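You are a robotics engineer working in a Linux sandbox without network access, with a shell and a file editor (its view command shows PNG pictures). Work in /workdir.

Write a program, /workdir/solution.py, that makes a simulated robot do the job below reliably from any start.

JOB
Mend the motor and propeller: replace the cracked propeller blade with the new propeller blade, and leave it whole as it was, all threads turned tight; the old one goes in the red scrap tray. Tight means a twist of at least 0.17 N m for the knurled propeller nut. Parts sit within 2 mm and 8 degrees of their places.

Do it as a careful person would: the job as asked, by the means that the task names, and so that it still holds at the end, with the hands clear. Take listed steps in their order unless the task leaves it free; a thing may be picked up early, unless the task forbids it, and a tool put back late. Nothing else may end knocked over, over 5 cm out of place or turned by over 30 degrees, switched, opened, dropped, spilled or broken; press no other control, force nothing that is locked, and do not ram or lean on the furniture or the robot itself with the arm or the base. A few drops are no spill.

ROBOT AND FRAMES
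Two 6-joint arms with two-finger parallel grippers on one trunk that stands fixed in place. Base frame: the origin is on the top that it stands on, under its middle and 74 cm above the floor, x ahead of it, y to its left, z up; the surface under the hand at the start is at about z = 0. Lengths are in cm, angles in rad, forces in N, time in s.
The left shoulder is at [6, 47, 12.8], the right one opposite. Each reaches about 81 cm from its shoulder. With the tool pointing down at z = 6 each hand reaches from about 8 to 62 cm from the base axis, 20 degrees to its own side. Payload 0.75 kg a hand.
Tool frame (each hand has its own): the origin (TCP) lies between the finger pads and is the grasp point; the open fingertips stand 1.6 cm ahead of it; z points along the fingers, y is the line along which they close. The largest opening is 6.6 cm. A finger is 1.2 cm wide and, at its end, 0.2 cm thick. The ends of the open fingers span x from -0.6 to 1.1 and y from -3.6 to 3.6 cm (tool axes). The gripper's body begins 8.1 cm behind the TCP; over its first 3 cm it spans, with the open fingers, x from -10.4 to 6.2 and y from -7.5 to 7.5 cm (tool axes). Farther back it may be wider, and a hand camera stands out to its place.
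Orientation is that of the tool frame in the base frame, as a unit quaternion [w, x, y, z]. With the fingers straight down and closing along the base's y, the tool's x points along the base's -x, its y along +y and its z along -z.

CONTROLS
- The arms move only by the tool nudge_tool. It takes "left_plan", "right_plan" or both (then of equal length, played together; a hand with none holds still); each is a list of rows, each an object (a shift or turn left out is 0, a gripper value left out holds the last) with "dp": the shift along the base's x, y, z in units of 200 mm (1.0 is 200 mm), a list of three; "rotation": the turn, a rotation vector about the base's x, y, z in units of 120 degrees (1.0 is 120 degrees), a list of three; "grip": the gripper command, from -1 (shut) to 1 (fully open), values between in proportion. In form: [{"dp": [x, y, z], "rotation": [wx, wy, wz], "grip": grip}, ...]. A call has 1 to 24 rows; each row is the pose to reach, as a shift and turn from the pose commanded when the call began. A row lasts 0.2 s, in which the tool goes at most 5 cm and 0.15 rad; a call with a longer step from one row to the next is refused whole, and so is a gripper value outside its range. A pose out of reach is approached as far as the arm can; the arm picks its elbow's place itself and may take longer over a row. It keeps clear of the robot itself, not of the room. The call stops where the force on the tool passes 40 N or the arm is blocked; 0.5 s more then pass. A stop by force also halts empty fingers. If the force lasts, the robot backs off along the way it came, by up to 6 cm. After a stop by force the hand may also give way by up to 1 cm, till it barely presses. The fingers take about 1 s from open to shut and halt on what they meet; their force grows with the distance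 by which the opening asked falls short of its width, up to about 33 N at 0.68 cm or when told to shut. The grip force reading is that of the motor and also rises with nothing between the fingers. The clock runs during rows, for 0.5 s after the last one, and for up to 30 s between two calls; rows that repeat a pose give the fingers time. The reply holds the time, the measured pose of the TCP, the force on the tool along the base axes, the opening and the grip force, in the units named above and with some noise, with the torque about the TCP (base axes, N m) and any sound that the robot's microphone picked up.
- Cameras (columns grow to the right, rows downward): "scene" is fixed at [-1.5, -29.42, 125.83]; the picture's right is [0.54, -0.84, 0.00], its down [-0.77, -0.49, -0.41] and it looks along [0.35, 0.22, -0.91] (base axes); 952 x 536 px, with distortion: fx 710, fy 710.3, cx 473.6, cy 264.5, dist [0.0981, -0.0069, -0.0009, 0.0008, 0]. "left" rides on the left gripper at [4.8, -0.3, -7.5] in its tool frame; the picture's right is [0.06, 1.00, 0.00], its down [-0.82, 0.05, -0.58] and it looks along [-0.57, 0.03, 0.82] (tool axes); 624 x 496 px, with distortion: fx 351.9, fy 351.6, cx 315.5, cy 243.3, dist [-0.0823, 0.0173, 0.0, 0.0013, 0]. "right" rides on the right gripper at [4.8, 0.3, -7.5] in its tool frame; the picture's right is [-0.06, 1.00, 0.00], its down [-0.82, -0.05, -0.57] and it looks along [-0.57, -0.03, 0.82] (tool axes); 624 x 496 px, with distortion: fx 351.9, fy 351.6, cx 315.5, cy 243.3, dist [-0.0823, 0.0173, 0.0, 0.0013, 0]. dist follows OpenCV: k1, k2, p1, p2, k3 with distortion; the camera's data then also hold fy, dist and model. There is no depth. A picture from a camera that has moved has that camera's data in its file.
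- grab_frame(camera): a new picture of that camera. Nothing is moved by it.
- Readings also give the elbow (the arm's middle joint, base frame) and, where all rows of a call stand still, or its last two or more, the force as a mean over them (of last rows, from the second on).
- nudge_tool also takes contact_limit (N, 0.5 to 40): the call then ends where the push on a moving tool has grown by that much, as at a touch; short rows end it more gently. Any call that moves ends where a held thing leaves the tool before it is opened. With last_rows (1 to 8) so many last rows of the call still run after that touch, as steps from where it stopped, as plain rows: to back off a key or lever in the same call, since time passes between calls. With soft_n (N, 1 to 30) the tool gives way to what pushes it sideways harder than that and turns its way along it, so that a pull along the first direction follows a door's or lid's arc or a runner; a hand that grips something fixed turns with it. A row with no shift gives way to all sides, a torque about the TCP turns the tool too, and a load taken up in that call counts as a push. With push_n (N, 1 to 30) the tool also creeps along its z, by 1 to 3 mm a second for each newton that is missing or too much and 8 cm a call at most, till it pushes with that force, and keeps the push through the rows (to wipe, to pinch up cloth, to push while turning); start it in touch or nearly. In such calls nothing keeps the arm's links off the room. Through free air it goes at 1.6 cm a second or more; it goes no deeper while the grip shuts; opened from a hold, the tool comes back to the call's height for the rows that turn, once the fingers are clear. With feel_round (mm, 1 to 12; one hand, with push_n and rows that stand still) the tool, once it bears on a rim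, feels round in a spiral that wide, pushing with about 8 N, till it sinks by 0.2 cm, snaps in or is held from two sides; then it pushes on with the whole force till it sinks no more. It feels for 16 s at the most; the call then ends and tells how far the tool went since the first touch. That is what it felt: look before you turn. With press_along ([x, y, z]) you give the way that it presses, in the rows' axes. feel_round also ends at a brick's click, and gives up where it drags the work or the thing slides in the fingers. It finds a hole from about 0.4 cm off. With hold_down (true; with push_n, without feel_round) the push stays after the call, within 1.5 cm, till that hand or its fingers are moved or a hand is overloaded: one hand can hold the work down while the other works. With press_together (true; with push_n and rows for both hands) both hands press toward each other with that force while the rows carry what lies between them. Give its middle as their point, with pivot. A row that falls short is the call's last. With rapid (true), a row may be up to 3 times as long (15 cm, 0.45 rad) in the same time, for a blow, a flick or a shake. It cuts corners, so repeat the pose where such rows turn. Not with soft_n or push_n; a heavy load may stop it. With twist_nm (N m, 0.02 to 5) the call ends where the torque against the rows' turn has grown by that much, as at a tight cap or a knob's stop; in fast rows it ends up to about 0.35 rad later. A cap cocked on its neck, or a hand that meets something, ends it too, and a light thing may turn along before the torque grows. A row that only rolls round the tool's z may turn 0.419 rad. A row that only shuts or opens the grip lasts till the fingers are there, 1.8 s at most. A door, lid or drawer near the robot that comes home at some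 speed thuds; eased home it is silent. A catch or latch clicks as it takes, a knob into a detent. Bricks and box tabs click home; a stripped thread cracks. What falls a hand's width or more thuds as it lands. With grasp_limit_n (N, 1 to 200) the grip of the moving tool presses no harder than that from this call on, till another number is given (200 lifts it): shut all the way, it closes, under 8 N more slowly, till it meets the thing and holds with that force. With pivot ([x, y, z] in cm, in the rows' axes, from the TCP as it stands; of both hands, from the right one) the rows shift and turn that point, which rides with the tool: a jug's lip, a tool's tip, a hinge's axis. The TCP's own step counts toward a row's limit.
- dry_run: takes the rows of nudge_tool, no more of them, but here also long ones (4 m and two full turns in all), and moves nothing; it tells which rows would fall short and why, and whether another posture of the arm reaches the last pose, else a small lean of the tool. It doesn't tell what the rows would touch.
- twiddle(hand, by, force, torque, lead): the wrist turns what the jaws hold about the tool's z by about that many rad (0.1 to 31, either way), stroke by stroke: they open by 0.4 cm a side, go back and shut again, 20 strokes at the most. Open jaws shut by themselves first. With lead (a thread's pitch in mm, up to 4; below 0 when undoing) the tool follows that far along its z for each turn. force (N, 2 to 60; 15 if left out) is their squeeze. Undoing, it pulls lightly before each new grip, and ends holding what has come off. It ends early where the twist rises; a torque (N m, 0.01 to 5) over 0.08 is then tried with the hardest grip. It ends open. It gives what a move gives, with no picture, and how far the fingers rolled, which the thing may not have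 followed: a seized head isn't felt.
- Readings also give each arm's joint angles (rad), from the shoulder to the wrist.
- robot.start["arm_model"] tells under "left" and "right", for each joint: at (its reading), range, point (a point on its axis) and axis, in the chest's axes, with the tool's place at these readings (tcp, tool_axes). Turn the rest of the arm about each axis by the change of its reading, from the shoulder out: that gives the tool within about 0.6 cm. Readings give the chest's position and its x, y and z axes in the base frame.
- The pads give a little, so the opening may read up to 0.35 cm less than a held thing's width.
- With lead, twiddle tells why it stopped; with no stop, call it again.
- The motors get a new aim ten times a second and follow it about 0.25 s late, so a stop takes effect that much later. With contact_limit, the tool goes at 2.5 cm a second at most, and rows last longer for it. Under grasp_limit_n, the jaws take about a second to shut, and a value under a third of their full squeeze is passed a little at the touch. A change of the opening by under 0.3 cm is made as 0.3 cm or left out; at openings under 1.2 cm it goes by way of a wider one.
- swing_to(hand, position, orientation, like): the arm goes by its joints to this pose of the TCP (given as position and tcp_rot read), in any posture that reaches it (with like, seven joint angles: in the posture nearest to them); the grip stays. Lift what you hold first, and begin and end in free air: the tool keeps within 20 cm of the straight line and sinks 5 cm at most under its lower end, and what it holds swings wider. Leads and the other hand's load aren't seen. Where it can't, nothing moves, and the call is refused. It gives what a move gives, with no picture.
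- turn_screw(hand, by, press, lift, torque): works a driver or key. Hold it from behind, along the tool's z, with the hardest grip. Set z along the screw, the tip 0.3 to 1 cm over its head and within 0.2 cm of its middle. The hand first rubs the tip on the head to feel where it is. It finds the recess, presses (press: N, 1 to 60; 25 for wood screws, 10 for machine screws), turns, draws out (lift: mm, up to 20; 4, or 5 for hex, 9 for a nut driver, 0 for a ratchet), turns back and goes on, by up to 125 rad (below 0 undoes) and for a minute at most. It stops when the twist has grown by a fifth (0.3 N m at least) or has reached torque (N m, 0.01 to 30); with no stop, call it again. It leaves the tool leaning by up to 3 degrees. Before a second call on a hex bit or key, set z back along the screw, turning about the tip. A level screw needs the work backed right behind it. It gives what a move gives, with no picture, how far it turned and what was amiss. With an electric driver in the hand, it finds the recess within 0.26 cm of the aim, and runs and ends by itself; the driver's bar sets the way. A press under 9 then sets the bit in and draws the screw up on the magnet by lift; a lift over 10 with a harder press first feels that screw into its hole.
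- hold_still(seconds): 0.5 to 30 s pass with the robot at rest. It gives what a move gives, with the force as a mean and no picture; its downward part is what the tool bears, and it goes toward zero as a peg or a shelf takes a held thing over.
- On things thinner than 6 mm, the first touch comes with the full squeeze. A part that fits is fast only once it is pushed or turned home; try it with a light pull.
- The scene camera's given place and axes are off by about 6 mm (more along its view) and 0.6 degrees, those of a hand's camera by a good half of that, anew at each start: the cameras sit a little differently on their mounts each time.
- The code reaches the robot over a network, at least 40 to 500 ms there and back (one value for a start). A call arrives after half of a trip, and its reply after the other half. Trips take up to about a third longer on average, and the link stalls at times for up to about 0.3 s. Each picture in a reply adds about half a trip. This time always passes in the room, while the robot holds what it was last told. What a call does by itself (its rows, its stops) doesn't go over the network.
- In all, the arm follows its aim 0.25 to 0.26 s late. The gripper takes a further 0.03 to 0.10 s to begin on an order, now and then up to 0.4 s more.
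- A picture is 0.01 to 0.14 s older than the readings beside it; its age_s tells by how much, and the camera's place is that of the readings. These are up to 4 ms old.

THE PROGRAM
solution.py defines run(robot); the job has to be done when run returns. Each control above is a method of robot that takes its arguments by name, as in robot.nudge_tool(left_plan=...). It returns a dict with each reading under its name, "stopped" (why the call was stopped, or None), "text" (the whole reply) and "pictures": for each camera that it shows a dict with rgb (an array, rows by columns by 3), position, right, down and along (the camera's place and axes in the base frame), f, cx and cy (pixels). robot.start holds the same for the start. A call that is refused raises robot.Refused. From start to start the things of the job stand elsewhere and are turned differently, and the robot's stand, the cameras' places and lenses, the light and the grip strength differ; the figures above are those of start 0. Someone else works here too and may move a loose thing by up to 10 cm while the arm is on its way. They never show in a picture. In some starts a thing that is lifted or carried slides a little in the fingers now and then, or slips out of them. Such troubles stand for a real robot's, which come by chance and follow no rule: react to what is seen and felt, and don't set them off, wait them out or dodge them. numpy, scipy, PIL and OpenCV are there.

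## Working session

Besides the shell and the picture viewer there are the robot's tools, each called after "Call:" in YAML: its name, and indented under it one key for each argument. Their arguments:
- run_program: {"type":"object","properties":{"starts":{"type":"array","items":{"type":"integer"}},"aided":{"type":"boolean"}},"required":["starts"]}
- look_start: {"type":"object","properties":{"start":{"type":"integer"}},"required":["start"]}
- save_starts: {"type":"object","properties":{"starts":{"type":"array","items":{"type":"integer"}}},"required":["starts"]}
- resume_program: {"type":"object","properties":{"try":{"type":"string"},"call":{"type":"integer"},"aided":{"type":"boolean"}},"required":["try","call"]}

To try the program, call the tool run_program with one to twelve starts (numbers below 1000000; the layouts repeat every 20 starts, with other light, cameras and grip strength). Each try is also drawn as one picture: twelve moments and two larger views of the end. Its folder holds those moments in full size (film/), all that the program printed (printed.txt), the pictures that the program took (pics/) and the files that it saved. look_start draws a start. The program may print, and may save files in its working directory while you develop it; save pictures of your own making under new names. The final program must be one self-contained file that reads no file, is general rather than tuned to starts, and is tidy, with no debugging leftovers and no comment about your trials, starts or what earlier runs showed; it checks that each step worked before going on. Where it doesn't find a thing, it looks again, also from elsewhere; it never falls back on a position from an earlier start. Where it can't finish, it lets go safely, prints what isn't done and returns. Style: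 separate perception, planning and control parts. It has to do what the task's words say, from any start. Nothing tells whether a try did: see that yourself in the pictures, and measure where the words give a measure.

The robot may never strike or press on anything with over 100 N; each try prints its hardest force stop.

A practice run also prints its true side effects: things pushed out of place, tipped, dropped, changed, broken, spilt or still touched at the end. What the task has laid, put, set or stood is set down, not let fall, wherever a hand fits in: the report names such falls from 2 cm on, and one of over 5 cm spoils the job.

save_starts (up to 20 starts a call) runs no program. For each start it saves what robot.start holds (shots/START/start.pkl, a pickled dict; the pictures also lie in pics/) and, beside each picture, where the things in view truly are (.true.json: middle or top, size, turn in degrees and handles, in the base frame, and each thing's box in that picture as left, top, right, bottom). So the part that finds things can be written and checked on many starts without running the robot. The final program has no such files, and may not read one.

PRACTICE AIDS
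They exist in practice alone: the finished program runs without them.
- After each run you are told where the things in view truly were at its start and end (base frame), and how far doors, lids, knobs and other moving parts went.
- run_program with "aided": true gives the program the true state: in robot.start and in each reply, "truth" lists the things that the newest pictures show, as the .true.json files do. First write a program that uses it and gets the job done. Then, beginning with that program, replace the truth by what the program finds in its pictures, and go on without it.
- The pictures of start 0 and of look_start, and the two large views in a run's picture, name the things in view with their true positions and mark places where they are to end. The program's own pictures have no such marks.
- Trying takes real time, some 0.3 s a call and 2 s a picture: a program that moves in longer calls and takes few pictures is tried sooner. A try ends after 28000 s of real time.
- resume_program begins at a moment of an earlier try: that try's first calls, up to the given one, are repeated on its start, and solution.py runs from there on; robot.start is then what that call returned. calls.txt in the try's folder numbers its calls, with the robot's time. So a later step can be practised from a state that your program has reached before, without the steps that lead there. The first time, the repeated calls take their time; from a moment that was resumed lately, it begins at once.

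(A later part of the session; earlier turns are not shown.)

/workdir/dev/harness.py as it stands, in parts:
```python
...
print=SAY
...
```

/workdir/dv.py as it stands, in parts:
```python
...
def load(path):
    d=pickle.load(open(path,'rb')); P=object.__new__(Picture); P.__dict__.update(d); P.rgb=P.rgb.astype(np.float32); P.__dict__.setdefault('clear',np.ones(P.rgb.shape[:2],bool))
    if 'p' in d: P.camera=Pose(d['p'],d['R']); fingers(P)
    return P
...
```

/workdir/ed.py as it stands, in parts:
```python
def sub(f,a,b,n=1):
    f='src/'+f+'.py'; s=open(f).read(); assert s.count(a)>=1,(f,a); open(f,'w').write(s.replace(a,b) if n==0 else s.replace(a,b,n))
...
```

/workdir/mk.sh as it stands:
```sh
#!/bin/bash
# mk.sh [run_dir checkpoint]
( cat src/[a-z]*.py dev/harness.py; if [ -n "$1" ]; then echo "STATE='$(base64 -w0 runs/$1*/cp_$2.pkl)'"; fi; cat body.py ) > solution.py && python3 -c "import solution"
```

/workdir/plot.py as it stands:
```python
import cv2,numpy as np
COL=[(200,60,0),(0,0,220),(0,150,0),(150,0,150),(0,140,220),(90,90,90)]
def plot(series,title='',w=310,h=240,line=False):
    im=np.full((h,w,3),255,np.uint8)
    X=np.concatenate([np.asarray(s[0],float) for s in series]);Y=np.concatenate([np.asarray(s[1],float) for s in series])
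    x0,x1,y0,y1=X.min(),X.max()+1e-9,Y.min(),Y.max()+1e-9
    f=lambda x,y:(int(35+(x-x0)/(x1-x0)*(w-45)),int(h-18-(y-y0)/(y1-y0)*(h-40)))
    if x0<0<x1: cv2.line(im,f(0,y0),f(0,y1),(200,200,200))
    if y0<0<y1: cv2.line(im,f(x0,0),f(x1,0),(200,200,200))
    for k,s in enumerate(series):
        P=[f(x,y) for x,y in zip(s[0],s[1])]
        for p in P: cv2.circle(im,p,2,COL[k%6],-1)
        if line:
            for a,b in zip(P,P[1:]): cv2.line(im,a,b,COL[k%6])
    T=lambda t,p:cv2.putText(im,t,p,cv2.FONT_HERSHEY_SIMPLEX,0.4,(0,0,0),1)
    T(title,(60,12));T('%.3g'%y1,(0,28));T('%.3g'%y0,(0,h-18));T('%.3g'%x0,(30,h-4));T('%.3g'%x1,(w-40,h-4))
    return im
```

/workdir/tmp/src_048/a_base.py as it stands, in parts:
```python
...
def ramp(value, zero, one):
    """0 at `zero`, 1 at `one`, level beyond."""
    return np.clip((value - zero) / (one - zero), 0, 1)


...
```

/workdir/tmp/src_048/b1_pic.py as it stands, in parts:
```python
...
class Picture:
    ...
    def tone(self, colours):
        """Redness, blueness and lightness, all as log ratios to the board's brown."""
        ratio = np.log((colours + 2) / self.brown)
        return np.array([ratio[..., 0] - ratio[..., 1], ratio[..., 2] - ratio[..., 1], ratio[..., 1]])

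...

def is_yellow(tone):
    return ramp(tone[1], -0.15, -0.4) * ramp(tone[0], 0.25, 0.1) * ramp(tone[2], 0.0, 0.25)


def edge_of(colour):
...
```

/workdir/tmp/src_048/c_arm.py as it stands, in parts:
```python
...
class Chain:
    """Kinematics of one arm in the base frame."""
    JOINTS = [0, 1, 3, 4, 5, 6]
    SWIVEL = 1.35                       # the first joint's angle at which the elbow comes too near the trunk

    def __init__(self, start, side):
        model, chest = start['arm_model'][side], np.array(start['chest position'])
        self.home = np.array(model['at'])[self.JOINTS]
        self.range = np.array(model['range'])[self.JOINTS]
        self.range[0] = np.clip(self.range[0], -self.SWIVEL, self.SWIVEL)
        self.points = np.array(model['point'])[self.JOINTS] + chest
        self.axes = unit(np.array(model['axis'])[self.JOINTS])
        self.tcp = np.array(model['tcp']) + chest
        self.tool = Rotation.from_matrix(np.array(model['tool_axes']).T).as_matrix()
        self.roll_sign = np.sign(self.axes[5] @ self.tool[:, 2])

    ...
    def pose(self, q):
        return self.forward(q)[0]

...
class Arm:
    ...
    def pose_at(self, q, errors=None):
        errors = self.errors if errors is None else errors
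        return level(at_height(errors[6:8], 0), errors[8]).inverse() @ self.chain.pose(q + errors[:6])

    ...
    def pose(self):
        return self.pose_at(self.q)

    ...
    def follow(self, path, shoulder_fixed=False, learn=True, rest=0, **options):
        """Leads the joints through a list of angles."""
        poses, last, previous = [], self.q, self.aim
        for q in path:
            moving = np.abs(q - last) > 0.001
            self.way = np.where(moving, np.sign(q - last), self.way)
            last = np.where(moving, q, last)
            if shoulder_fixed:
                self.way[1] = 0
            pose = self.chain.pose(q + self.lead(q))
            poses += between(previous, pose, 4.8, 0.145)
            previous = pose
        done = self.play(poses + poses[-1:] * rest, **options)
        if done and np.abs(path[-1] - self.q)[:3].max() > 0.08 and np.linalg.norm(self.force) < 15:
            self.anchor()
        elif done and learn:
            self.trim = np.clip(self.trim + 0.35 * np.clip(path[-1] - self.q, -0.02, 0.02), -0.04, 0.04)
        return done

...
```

```bash
cd /workdir && sed -n 271,520p src/e_job.py; cat src/f_run.py
```

```text
    def unscrew(self):
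        if NUT in self.layout.places:
            return
        hand = self.right
        nut = self.expect_on_motor(NUT, self.nut_foot)
        self.shaft, higher = at_height(nut.p, SHAFT_TOP), nut.p[2] - self.nut_foot
        hand.settle(self.over_nut(14.2, self.WORK_YAW), across=0.2, upright=0.3)
        hand.roll(STROKE / 2)
        for _ in range(14):
            hand.settle(self.over_nut(self.nut_foot + higher, self.WORK_YAW - STROKE / 2), across=0.12, upright=0.18)
            self.clasp(NUT)
            hand.roll(-STROKE)
            self.nut_turn -= STROKE
            if self.nut_turn < 3 and self.comes_away(hand):
                return self.park(NUT, NUT.grasp(level(np.zeros(3)), 0).inverse())
            hand.grip(3.8)
            hand.roll(STROKE)
        raise Unfinished('the nut does not come off')

    @staticmethod
    def comes_away(hand):
        """Pulls lightly at what the hand holds; gives way again if that is fast."""
        aim, height = hand.aim, hand.pose.p[2]
        for pull in (0.9, 1.3, 1.7, 2.1):
            hand.play([aim.shifted(pull * UP)] * 2)
            if hand.force[2] < -11:
                break
            if hand.pose.p[2] - height > 0.9:
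                return True
        hand.play([aim])
        return False

    # -- changing the blade ---------------------------------------------------
    def find_hub(self, picture):
        guess = self.hub or level(at_height(self.shaft, HUB_TOP), self.layout.slot)
        hub = fit_pose(picture, hub_outline, locate(picture, hub_outline, guess, 0.3, 10 * DEG), (0.2, 0.2, 0.03, 0.1, 0.1, 5))[0]
        self.hub, self.layout.slot = level(at_height(hub.p, HUB_TOP), hub.yaw), hub.yaw

    def on_pin(self, up, out=0.0):
        """The pose of a blade over the pin of the slot."""
        return self.hub @ level([PIN + out, 0, up])

    def scrap_blade(self):
        hand = self.right
        if OLD_BLADE not in self.layout.places:
            self.draw_blade()
        elif self.layout.in_tray(self.layout.places[OLD_BLADE].carry(OLD_BLADE.body)):
            return
        else:
            self.pick(hand, OLD_BLADE, [(0.33, 0.52, dip * DEG) for dip in (100, 90, 110, 80, 70, 120)])
        for _ in range(4):
            tool = self.layout.scrapping(hand)
            self.travel(hand, tool.shifted(4 * UP))
            if TRAY.is_at(hand.look(), self.layout.places[TRAY]):
                return self.set_down(hand, tool)
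            self.find(hand, TRAY, self.layout.places[TRAY].p)
        raise Unfinished('the scrap tray is not where it seemed to be')

    def draw_blade(self):
        """Lifts the cracked blade off its pin, by the bit of its root that juts out of the hub."""
        hand = self.right

        def at_root(up):
            R = tool_facing(self.hub.yaw, 100 * DEG)
            return Pose(self.hub.carry([2.22, 0, up - 1.0]) - R @ CORNER, R)
        self.hub = level(at_height(self.shaft, HUB_TOP), self.layout.slot)
        self.travel(hand, at_root(4.9), width=2.4)
        self.find_hub(hand.look())
        hand.settle(at_root(2.1), across=0.2, upright=0.3)
        self.find_hub(hand.look())
        hand.settle(at_root(0), across=0.07, upright=0.1)
        hand.grip(0)
        if not 0.9 < hand.width < 1.6:
            hand.grip(2.4)
            hand.rise(3)
            raise Mishap('the fingers have missed the cracked blade')
        drooping = self.on_pin(0.05) @ Pose(np.zeros(3), turn([0, 4 * DEG, 0]))
        hand.thing, hand.held = OLD_BLADE, hand.pose.inverse() @ drooping
        for up in (0.05, 0.5, 1.2):
            hand.settle(self.on_pin(up) @ hand.held.inverse(), step=0.3, tries=3)
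            hand.look()
        hand.move(hand.pose.shifted(4.5 * UP))

    def fetch_blade(self):
        """The right hand lifts the new blade, which is laid ready again if it has been moved to an awkward place."""
        try:
            self.pick(self.right, NEW_BLADE, [self.FITTING_GRASP])
        except NoRoom:
            self.bring_blade()
            self.pick(self.right, NEW_BLADE, [self.FITTING_GRASP])

    def fit_blade(self):
        hand = self.right
        if NEW_BLADE in self.layout.places:
            self.fetch_blade()
            self.lay_on_pin()
        over_pin = lambda up: pinching(self.on_pin(up).p, tool_facing(self.hub.yaw, 102 * DEG))
        self.travel(hand, over_pin(2.5))
        hand.grip(0)
        hand.settle(over_pin(1.1), across=0.12, upright=0.2)
        hand.ease(over_pin(-0.05).p, 0.12, 5)
        seated = hand.pinch[2] < HUB_TOP + 0.45
        hand.rise(4)
        hand.grip(NEW_BLADE.opening)
        if not (seated and NEW_BLADE.is_at(hand.look(), self.on_pin(0))):
            raise Unfinished('the new blade does not sit in its slot')

    def lay_on_pin(self):
        hand = self.right
        aim = lambda *place: self.on_pin(*place) @ hand.held.inverse()
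        self.travel(hand, aim(4.5, 2.5))
        self.find_hub(hand.look())
        for out in PROBES:
            hand.settle(aim(1.6, 1.3), across=0.2, upright=0.3)
            picture = hand.look()
            self.find_hub(picture)
            blade = locate(picture, Blade.root_outline, hand.carried, 0.3)
            hand.held = hand.pose.inverse() @ fit_pose(picture, NEW_BLADE.outline, blade, (0.2, 0.2, 0.05, 1, 3, 2))[0]
            hand.settle(aim(1.4, out), across=0.12, upright=0.2)
            if hand.ease(aim(0.52, out).p, 0.08) or hand.carried.p[2] < HUB_TOP + 0.62:
                hand.grip(1.6)
                return hand.rise(1.5)
            hand.move(aim(1.6, out), step=0.4, learn=False)
        raise Unfinished('the new blade does not go onto its pin')

    # -- building up ----------------------------------------------------------
    def fetch(self, part):
        yaw, dip = self.facing(part)
        self.pick(self.right, part, [(yaw + turned, dip) for turned in sorted(np.arange(-180, 180, 15) * DEG, key=abs)])

    def upright(self, foot, yaw, ahead=0.0):
        """The right hand's pose, facing this way, that holds its part upright over the shaft with its foot at this height."""
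        tool = self.right.held.inverse()
        return level(at_height(self.shaft + ahead * heading(yaw), foot), yaw - bearing(-tool.R[:, 0])) @ tool

    def check_held(self, picture):
        """Corrects the pose of the part in the right hand from a picture."""
        hand, outline = self.right, self.right.thing.outline
        pose = fit_pose(picture, outline, locate(picture, outline, hand.carried, 0.3), (0.2, 0.2, 0.05, 1, 1, 0.01))[0]
        hand.held = hand.pose.inverse() @ pose

    def find_shaft(self, picture):
        shaft = locate(picture, shaft_outline, level(self.shaft), 0.35)
        shaft, agreeing = fit_pose(picture, shaft_outline, shaft, (0.2, 0.2, 0.01, 0.1, 0.1, 0.01))
        if agreeing[0] > 0.5:
            self.shaft = at_height(shaft.p, SHAFT_TOP)

    def thread(self, part, yaw):
        """Fetches a part and brings its bore onto the shaft's end."""
        hand, aside = self.right, part.radius + 0.7
        self.fetch(part)
        self.travel(hand, self.upright(SHAFT_TOP + 1.7, yaw, aside))
        for ahead in PROBES:
            hand.settle(self.upright(SHAFT_TOP + 0.8, yaw, aside), across=0.25, upright=0.3)
            picture = hand.look()
            self.find_shaft(picture)
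            self.check_held(picture)
            hand.settle(self.upright(SHAFT_TOP + 0.7, yaw, ahead), across=0.12, upright=0.2)
            hand.ease(self.upright(SHAFT_TOP - 0.5, yaw, ahead).p, 0.08)
            if hand.carried.p[2] < SHAFT_TOP - (0.1 if part is NUT else 0.3):
                return
            hand.move(self.upright(SHAFT_TOP + 0.9, yaw, ahead), step=0.4, learn=False)
        raise Unfinished(f'the {part.name} does not go onto the shaft')

    def put_on(self, part):
        hand = self.right
        if part in self.layout.places:
            self.thread(part, self.layout.slot)
            for _ in range(3):
                hand.ease(hand.pose.p + (part.seat - 0.4 - hand.carried.p[2]) * UP, 0.2)
                if hand.carried.p[2] < part.seat + 0.7:
                    break
            hand.grip(part.opening)
            hand.rise(SHAFT_TOP + 1.5 - hand.pinch[2])
        if self.expect_on_motor(part, part.seat).p[2] > part.seat + 0.3:
            raise Unfinished(f'the {part.name} does not go down onto its seat')

    def screw_on(self):
        hand, start = self.right, self.WORK_YAW + STROKE / 2
        if NUT in self.layout.places:
            self.thread(NUT, start)
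            self.nut_turn = 0.0
        else:
            self.expect_on_motor(NUT, self.nut_foot)
            hand.roll(-STROKE / 2)
            self.regrip_nut(start)
        hand.thing = hand.held = None
        for _ in range(14):
            first = hand.q[5]
            tight = not hand.roll(STROKE, twist_nm=0.1) and self.tighten(first + STROKE)
            stroke = hand.q[5] - first
            self.nut_turn += stroke
            hand.grip(3.8)
            if tight:
                break
            hand.roll(-stroke)
            self.regrip_nut(start)
        else:
            raise Unfinished('the nut does not get tight')
        hand.rise(3)
        if self.nut_turn < THREAD_TURN - 8:
            self.unscrew()
            raise Mishap('the nut has bound short of its seat')

    def regrip_nut(self, yaw):
        self.right.settle(self.over_nut(min(self.nut_foot, SHAFT_TOP - 0.2), yaw), across=0.12, upright=0.18)
        self.clasp(NUT)

    def tighten(self, end):
        """Turns the held nut on in small steps, up to this angle of the wrist; returns whether it is tight."""
        hand = self.right
        while hand.q[5] < end and hand.roll(0.1):
            if hand.moment[2] > TIGHT:
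                return True
        return False

    def press_spinner(self):
        hand = self.right
        if SPINNER in self.layout.places:
            self.fetch(SPINNER)
        else:
            pose = self.expect_on_motor(SPINNER, SPINNER.seat)
            hand.settle(SPINNER.grasp(pose, self.WORK_YAW))
            self.clasp(SPINNER)
            hand.thing, hand.held = SPINNER, hand.pose.inverse() @ pose
        aim = lambda foot, ahead=0.0: self.upright(foot, self.WORK_YAW, ahead)
        for ahead in PROBES:
            self.travel(hand, aim(SHAFT_TOP + 2))
            self.check_held(hand.look())
            hand.settle(aim(SPINNER.seat + 1.3, ahead), across=0.12, upright=0.2)
            hand.ease(aim(SPINNER.seat - 0.5, ahead).p, 0.1)
            if hand.carried.p[2] < SPINNER.seat + 0.45:
                if not hand.heard:
                    hand.ease(aim(SPINNER.seat - 0.5, ahead).p, 0.4, 32)
                if hand.heard:
                    break
            hand.bear_down(0)
        else:
            raise Unfinished('the spinner does not snap on')
        self.layout.motor_top = SPINNER.seat + SPINNER.height
        hand.bear_down(0)
        hand.grip(OPEN)
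        hand.rise(6.5)
        self.expect_on_motor(SPINNER, SPINNER.seat)


def run(robot):
    job = Job(robot)
    steps = job.steps()
    for index, (_, step) in enumerate(steps):
        try:
            job.attempt(step)
        except (Unfinished, robot.Refused) as trouble:
            print(f'Giving up: {trouble}. Not done: {"; ".join(name for name, _ in steps[index:])}.')
            job.give_up()
            return
    print('The propeller is mended.')
```

```bash
cd /workdir && cat ed.py && python3 - <<'E'
from ed import *
sub('b1_pic','''def is_yellow(tone):
    return ramp(tone[1], -0.15, -0.4) * ramp(tone[0], 0.25, 0.1) * ramp(tone[2], 0.0, 0.25)
''','''def is_yellow(tone):
    glaring = ramp(tone[0] + tone[1], -0.1, -0.25) * ramp(tone[2], 0.7, 0.9)
    return np.maximum(ramp(tone[1], -0.15, -0.4) * ramp(tone[0], 0.25, 0.1) * ramp(tone[2], 0.0, 0.25), glaring)
''')
sub('c_arm','''        if done and np.abs(path[-1] - self.q)[:3].max() > 0.08 and np.linalg.norm(self.force) < 15:
''','''        if done and np.linalg.norm(self.pose_at(path[-1]).p - self.pose.p) > 3 and np.linalg.norm(self.force) < 15:
''')
sub('c_arm','''        self.range[0] = np.clip(self.range[0], -self.SWIVEL, self.SWIVEL)
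''','''        self.range[0] = np.clip(self.range[0], -self.SWIVEL, self.SWIVEL)
        self.range[2, 0] = max(self.range[2, 0], self.BEND)
''')
sub('c_arm','''elbow comes too near the trunk
''','''elbow comes too near the trunk
    BEND = 0.3                          # the elbow's least angle at which the arm still follows well
''')
E
python3 - <<'E'
import pickle,numpy as np
d=pickle.load(open('/workdir/shots/0/start.pkl','rb'))
print(d['arm_model']['right']['range'])
E
grep -c ANCHOR runs/048*/log.txt; cat v.py; cat dv.py; cat cl.py; cat tr.py
```

```text
def sub(f,a,b,n=1):
    f='src/'+f+'.py'; s=open(f).read(); assert s.count(a)>=1,(f,a); open(f,'w').write(s.replace(a,b) if n==0 else s.replace(a,b,n))
def rep(f,a,b,new):
    f='src/'+f+'.py'; s=open(f).read(); i=s.index(a); j=s.index(b,i+1) if b else len(s); open(f,'w').write(s[:i]+new+s[j:])
[[-3.05433, 3.05433], [-1.81514, 1.22173], [0.0, 0.0], [0.03491, 3.10669], [-3.05433, 3.05433], [-1.8326, 2.19911], [-3.05433, 3.05433]]
runs/048_start0/log.txt:0
runs/048_start1/log.txt:0
runs/048_start4/log.txt:0
runs/048_start5/log.txt:2
runs/048_start6/log.txt:0
exec(open('/workdir/dv.py').read())
import argparse
a=argparse.ArgumentParser();a.add_argument('run');a.add_argument('n',nargs='+');a.add_argument('-c',type=int,default=3);a.add_argument('-s',type=float,default=.7);a.add_argument('--crop');a.add_argument('-t',type=int)
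a=a.parse_args()
ns=range(*map(int,a.n[0].split('-'))) if '-' in a.n[0] else list(map(int,a.n))
view(a.run,ns,a.t,a.c,a.s,[int(x) for x in a.crop.split(',')] if a.crop else None)
import sys,glob,pickle,json,os
os.chdir('/workdir')
for _f in sorted(glob.glob('src/[a-z]*.py')): exec(compile(open(_f).read(),_f,'exec'))
from mont import mont
from plot import plot
np.set_printoptions(suppress=True,linewidth=220,precision=2)
def draw(pic,edges,cam=None,im=None,col=(0,255,0),k=1):
    im=cv2.resize(pic.rgb[...,::-1].astype(np.uint8),None,fx=k,fy=k,interpolation=cv2.INTER_CUBIC) if im is None else im
    eye,ax=cam or pic.camera
    for e in edges:
        for u in pic.pixels((e[0]-eye)@ax):
            if np.all(np.abs(u)<5000): cv2.circle(im,tuple(np.round(((u+0.5)*k-0.5)*16).astype(int)),12,col,-1,cv2.LINE_AA,4)
    return im
def old(path,side):
    pic,rep,mnt,dp,dR=pickle.load(open(path,'rb')); P=Picture(pic); g=given_mount(side)
    Rr=P.R@g[1].T; pr=P.p-Rr@g[0]; Rt=dR@Rr
    P.R=Rt@mnt[0]; P.p=pr+dp+Rt@mnt[1]-[33,-1.5,0]; return P
def free(P,outline=None,reaches=(25,12,6,3,3),s=(0.5,0.03)):
    p0,R0=P.p.copy(),P.R.copy()
    cam=lambda x:(p0+s[0]*x[:3],turn(s[1]*x[3:])@R0)
    x,C,a=fit_outline(P,outline or rig_outline,cam,6,reaches); P.p,P.R=cam(x); return x,C,a
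def load(path):
    d=pickle.load(open(path,'rb')); P=object.__new__(Picture); P.__dict__.update(d); P.rgb=P.rgb.astype(np.float32); P.__dict__.setdefault('clear',np.ones(P.rgb.shape[:2],bool))
    if 'p' in d: P.camera=Pose(d['p'],d['R']); fingers(P)
    return P
def sheet(paths,cols=3,scale=1.0,crop=None,out='tmp/m.png'):
    ims=[]
    for f in paths:
        im=load(f).rgb[...,::-1].astype(np.uint8)
        if crop: im=im[crop[1]:crop[3],crop[0]:crop[2]]
        im=cv2.resize(np.ascontiguousarray(im),None,fx=scale,fy=scale,interpolation=cv2.INTER_CUBIC if scale>1 else cv2.INTER_AREA)
        cv2.putText(im,os.path.basename(f)[:-4],(4,14),cv2.FONT_HERSHEY_SIMPLEX,0.5,(0,255,0),1); ims.append(im)
    mont(ims,out,cols)
def planimg(P,mid,half,k=100,gamma=0.7,grid=0.5):
    pts,_,_=P.plan_view(np.array(mid,float),half,1/k); im=P.colours(P.project(pts))[::-1,:,::-1]; im=np.ascontiguousarray((255*(im/255)**gamma).astype(np.uint8))
    n=im.shape[0]
    for g in np.arange(-20,20,grid):
        for h in np.arange(-20,20,grid):
            x=(g-mid[0]+half)*k;y=n-1-(h-mid[1]+half)*k
            if 0<=x<n and 0<=y<n: cv2.circle(im,(int(round(x)),int(round(y))),2 if g%1==0 and h%1==0 else 1,(0,0,255) if g==0 or h==0 else (0,255,0),-1)
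    return im
def L(run,name): return load(glob.glob(f'runs/{run}*/{name}.pkl')[0])
def drawp(P,outline,pose,im=None,col=(0,255,0),k=2):
    cam=pose.inverse()@P.camera; return draw(P,outline(cam.p),cam,im,col,k)
def cropat(P,im,pt,h,k=2):
    u=((P.project(np.array(pt,float))+.5)*k).astype(int); im=np.pad(im,((h,h),(h,h),(0,0))); u=np.clip(u,0,np.array(im.shape[1::-1])-2*h); return np.ascontiguousarray(im[u[1]:u[1]+2*h,u[0]:u[0]+2*h])
def ypr(R): return Rotation.from_matrix(R).as_euler('ZYX',degrees=True)
def fingers(P):
    T=Pose(*P.tool)
    for s in (1,-1):
        pts=np.vstack([FINGER,FINGER[1:3]+[0,0.2,0],[[-1.6,1.3,-2.9],[1.6,4.5,-2.5],[-1.5,6,-3]]])
        P.hide(T.p+(pts*[1,s,1]+[0,s*P.width/2,0])@T.R.T)
def looks(run,start=None):
    d=glob.glob(f'runs/{run}_start{"*" if start is None else start}')[0]; out={}
    with open(d+'/looks.pkl','rb') as f:
        while True:
            try: m=pickle.load(f)
            except EOFError: break
            m['dir']=d; out[m['n']]=m
    files=sorted([f for f in glob.glob(d+'/pics/*.png') if not os.path.basename(f).startswith('000')],key=lambda f:int(os.path.basename(f).split('_')[0]))
    for i,m in enumerate(out.values()): m['file']=files[m['k']-1] if 'k' in m else files[i+len(files)-len(out)]
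    return out
def pic(m,hide=True):
    P=object.__new__(Picture); P.__dict__.update(m); P.camera=Pose(*m['camera'])
    P.rgb=cv2.imread(m['file'])[...,::-1].astype(np.float32); P.clear=np.ones(P.rgb.shape[:2],bool)
    if hide:
        for c in finger_bodies(m['width']): P.hide(Pose(*m['tool']).carry(c))
    return P
def view(run,ns,start=None,cols=3,scale=0.7,crop=None,fn=None):
    A=looks(run,start); ims=[]
    for n in (ns if not isinstance(ns,range) else [n for n in A if n in ns]):
        P=pic(A[n]); im=P.rgb[...,::-1].astype(np.uint8) if fn is None else fn(P)
        if crop: im=im[crop[1]:crop[3],crop[0]:crop[2]]
        im=cv2.resize(np.ascontiguousarray(im),None,fx=scale,fy=scale,interpolation=cv2.INTER_CUBIC if scale>1 else cv2.INTER_AREA)
        cv2.putText(im,str(n),(4,14),cv2.FONT_HERSHEY_SIMPLEX,0.5,(0,255,0),1); ims.append(im)
    mont(ims,'tmp/m.png',cols)
import pickle,sys,glob,numpy as np
d=glob.glob(f'runs/{sys.argv[1]}*')[0]; a,b=map(int,sys.argv[2].split('-')); side=sys.argv[3] if len(sys.argv)>3 else 'right'
with open(d+'/calls.pkl','rb') as f:
    while True:
        try: n,k,o,r=pickle.load(f)
        except EOFError: break
        if a<=n<=b: print(n,k[:5],o or '',f"t{r['t']:.0f}",r[side+'_position'],'q6',r[side+'_joint angles'][-1],'F',r[side+'_ft_force'],'M',r[side+'_moment'],'w',r[side+'_gripper_width'],r[side+'_grasp_force'],(r.get('stopped') or '')[:50])
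exec(open('/workdir/dv.py').read())
run,st,a,b=sys.argv[1],sys.argv[2],*map(int,sys.argv[3].split('-')); keys=sys.argv[4:]
A=looks(run,st); ax=np.array([33,-6.5 if int(st)%20 in(1,3,11,18) else -1.5,0])
for n,m in A.items():
    if a<=n<=b:
        print(n,m['side'][0],''.join(f" | {t['name'].replace('propeller ','')[-9:]} {np.array(t['centre'])-ax} y{t.get('yaw'):.0f} t{t.get('tilt')}" for t in (m['truth'] or []) if 'centre' in t and any(k in t['name'] for k in keys) and np.linalg.norm((np.array(t['centre'])-ax)[:2])<12))
```

```bash
cd /workdir && sed -i 's/BEND = 0.3  /BEND = 0.2  /' src/c_arm.py && ./mk.sh && rm -rf tmp/src_049 && cp -r src tmp/src_049 && nproc
```

```text
2
```

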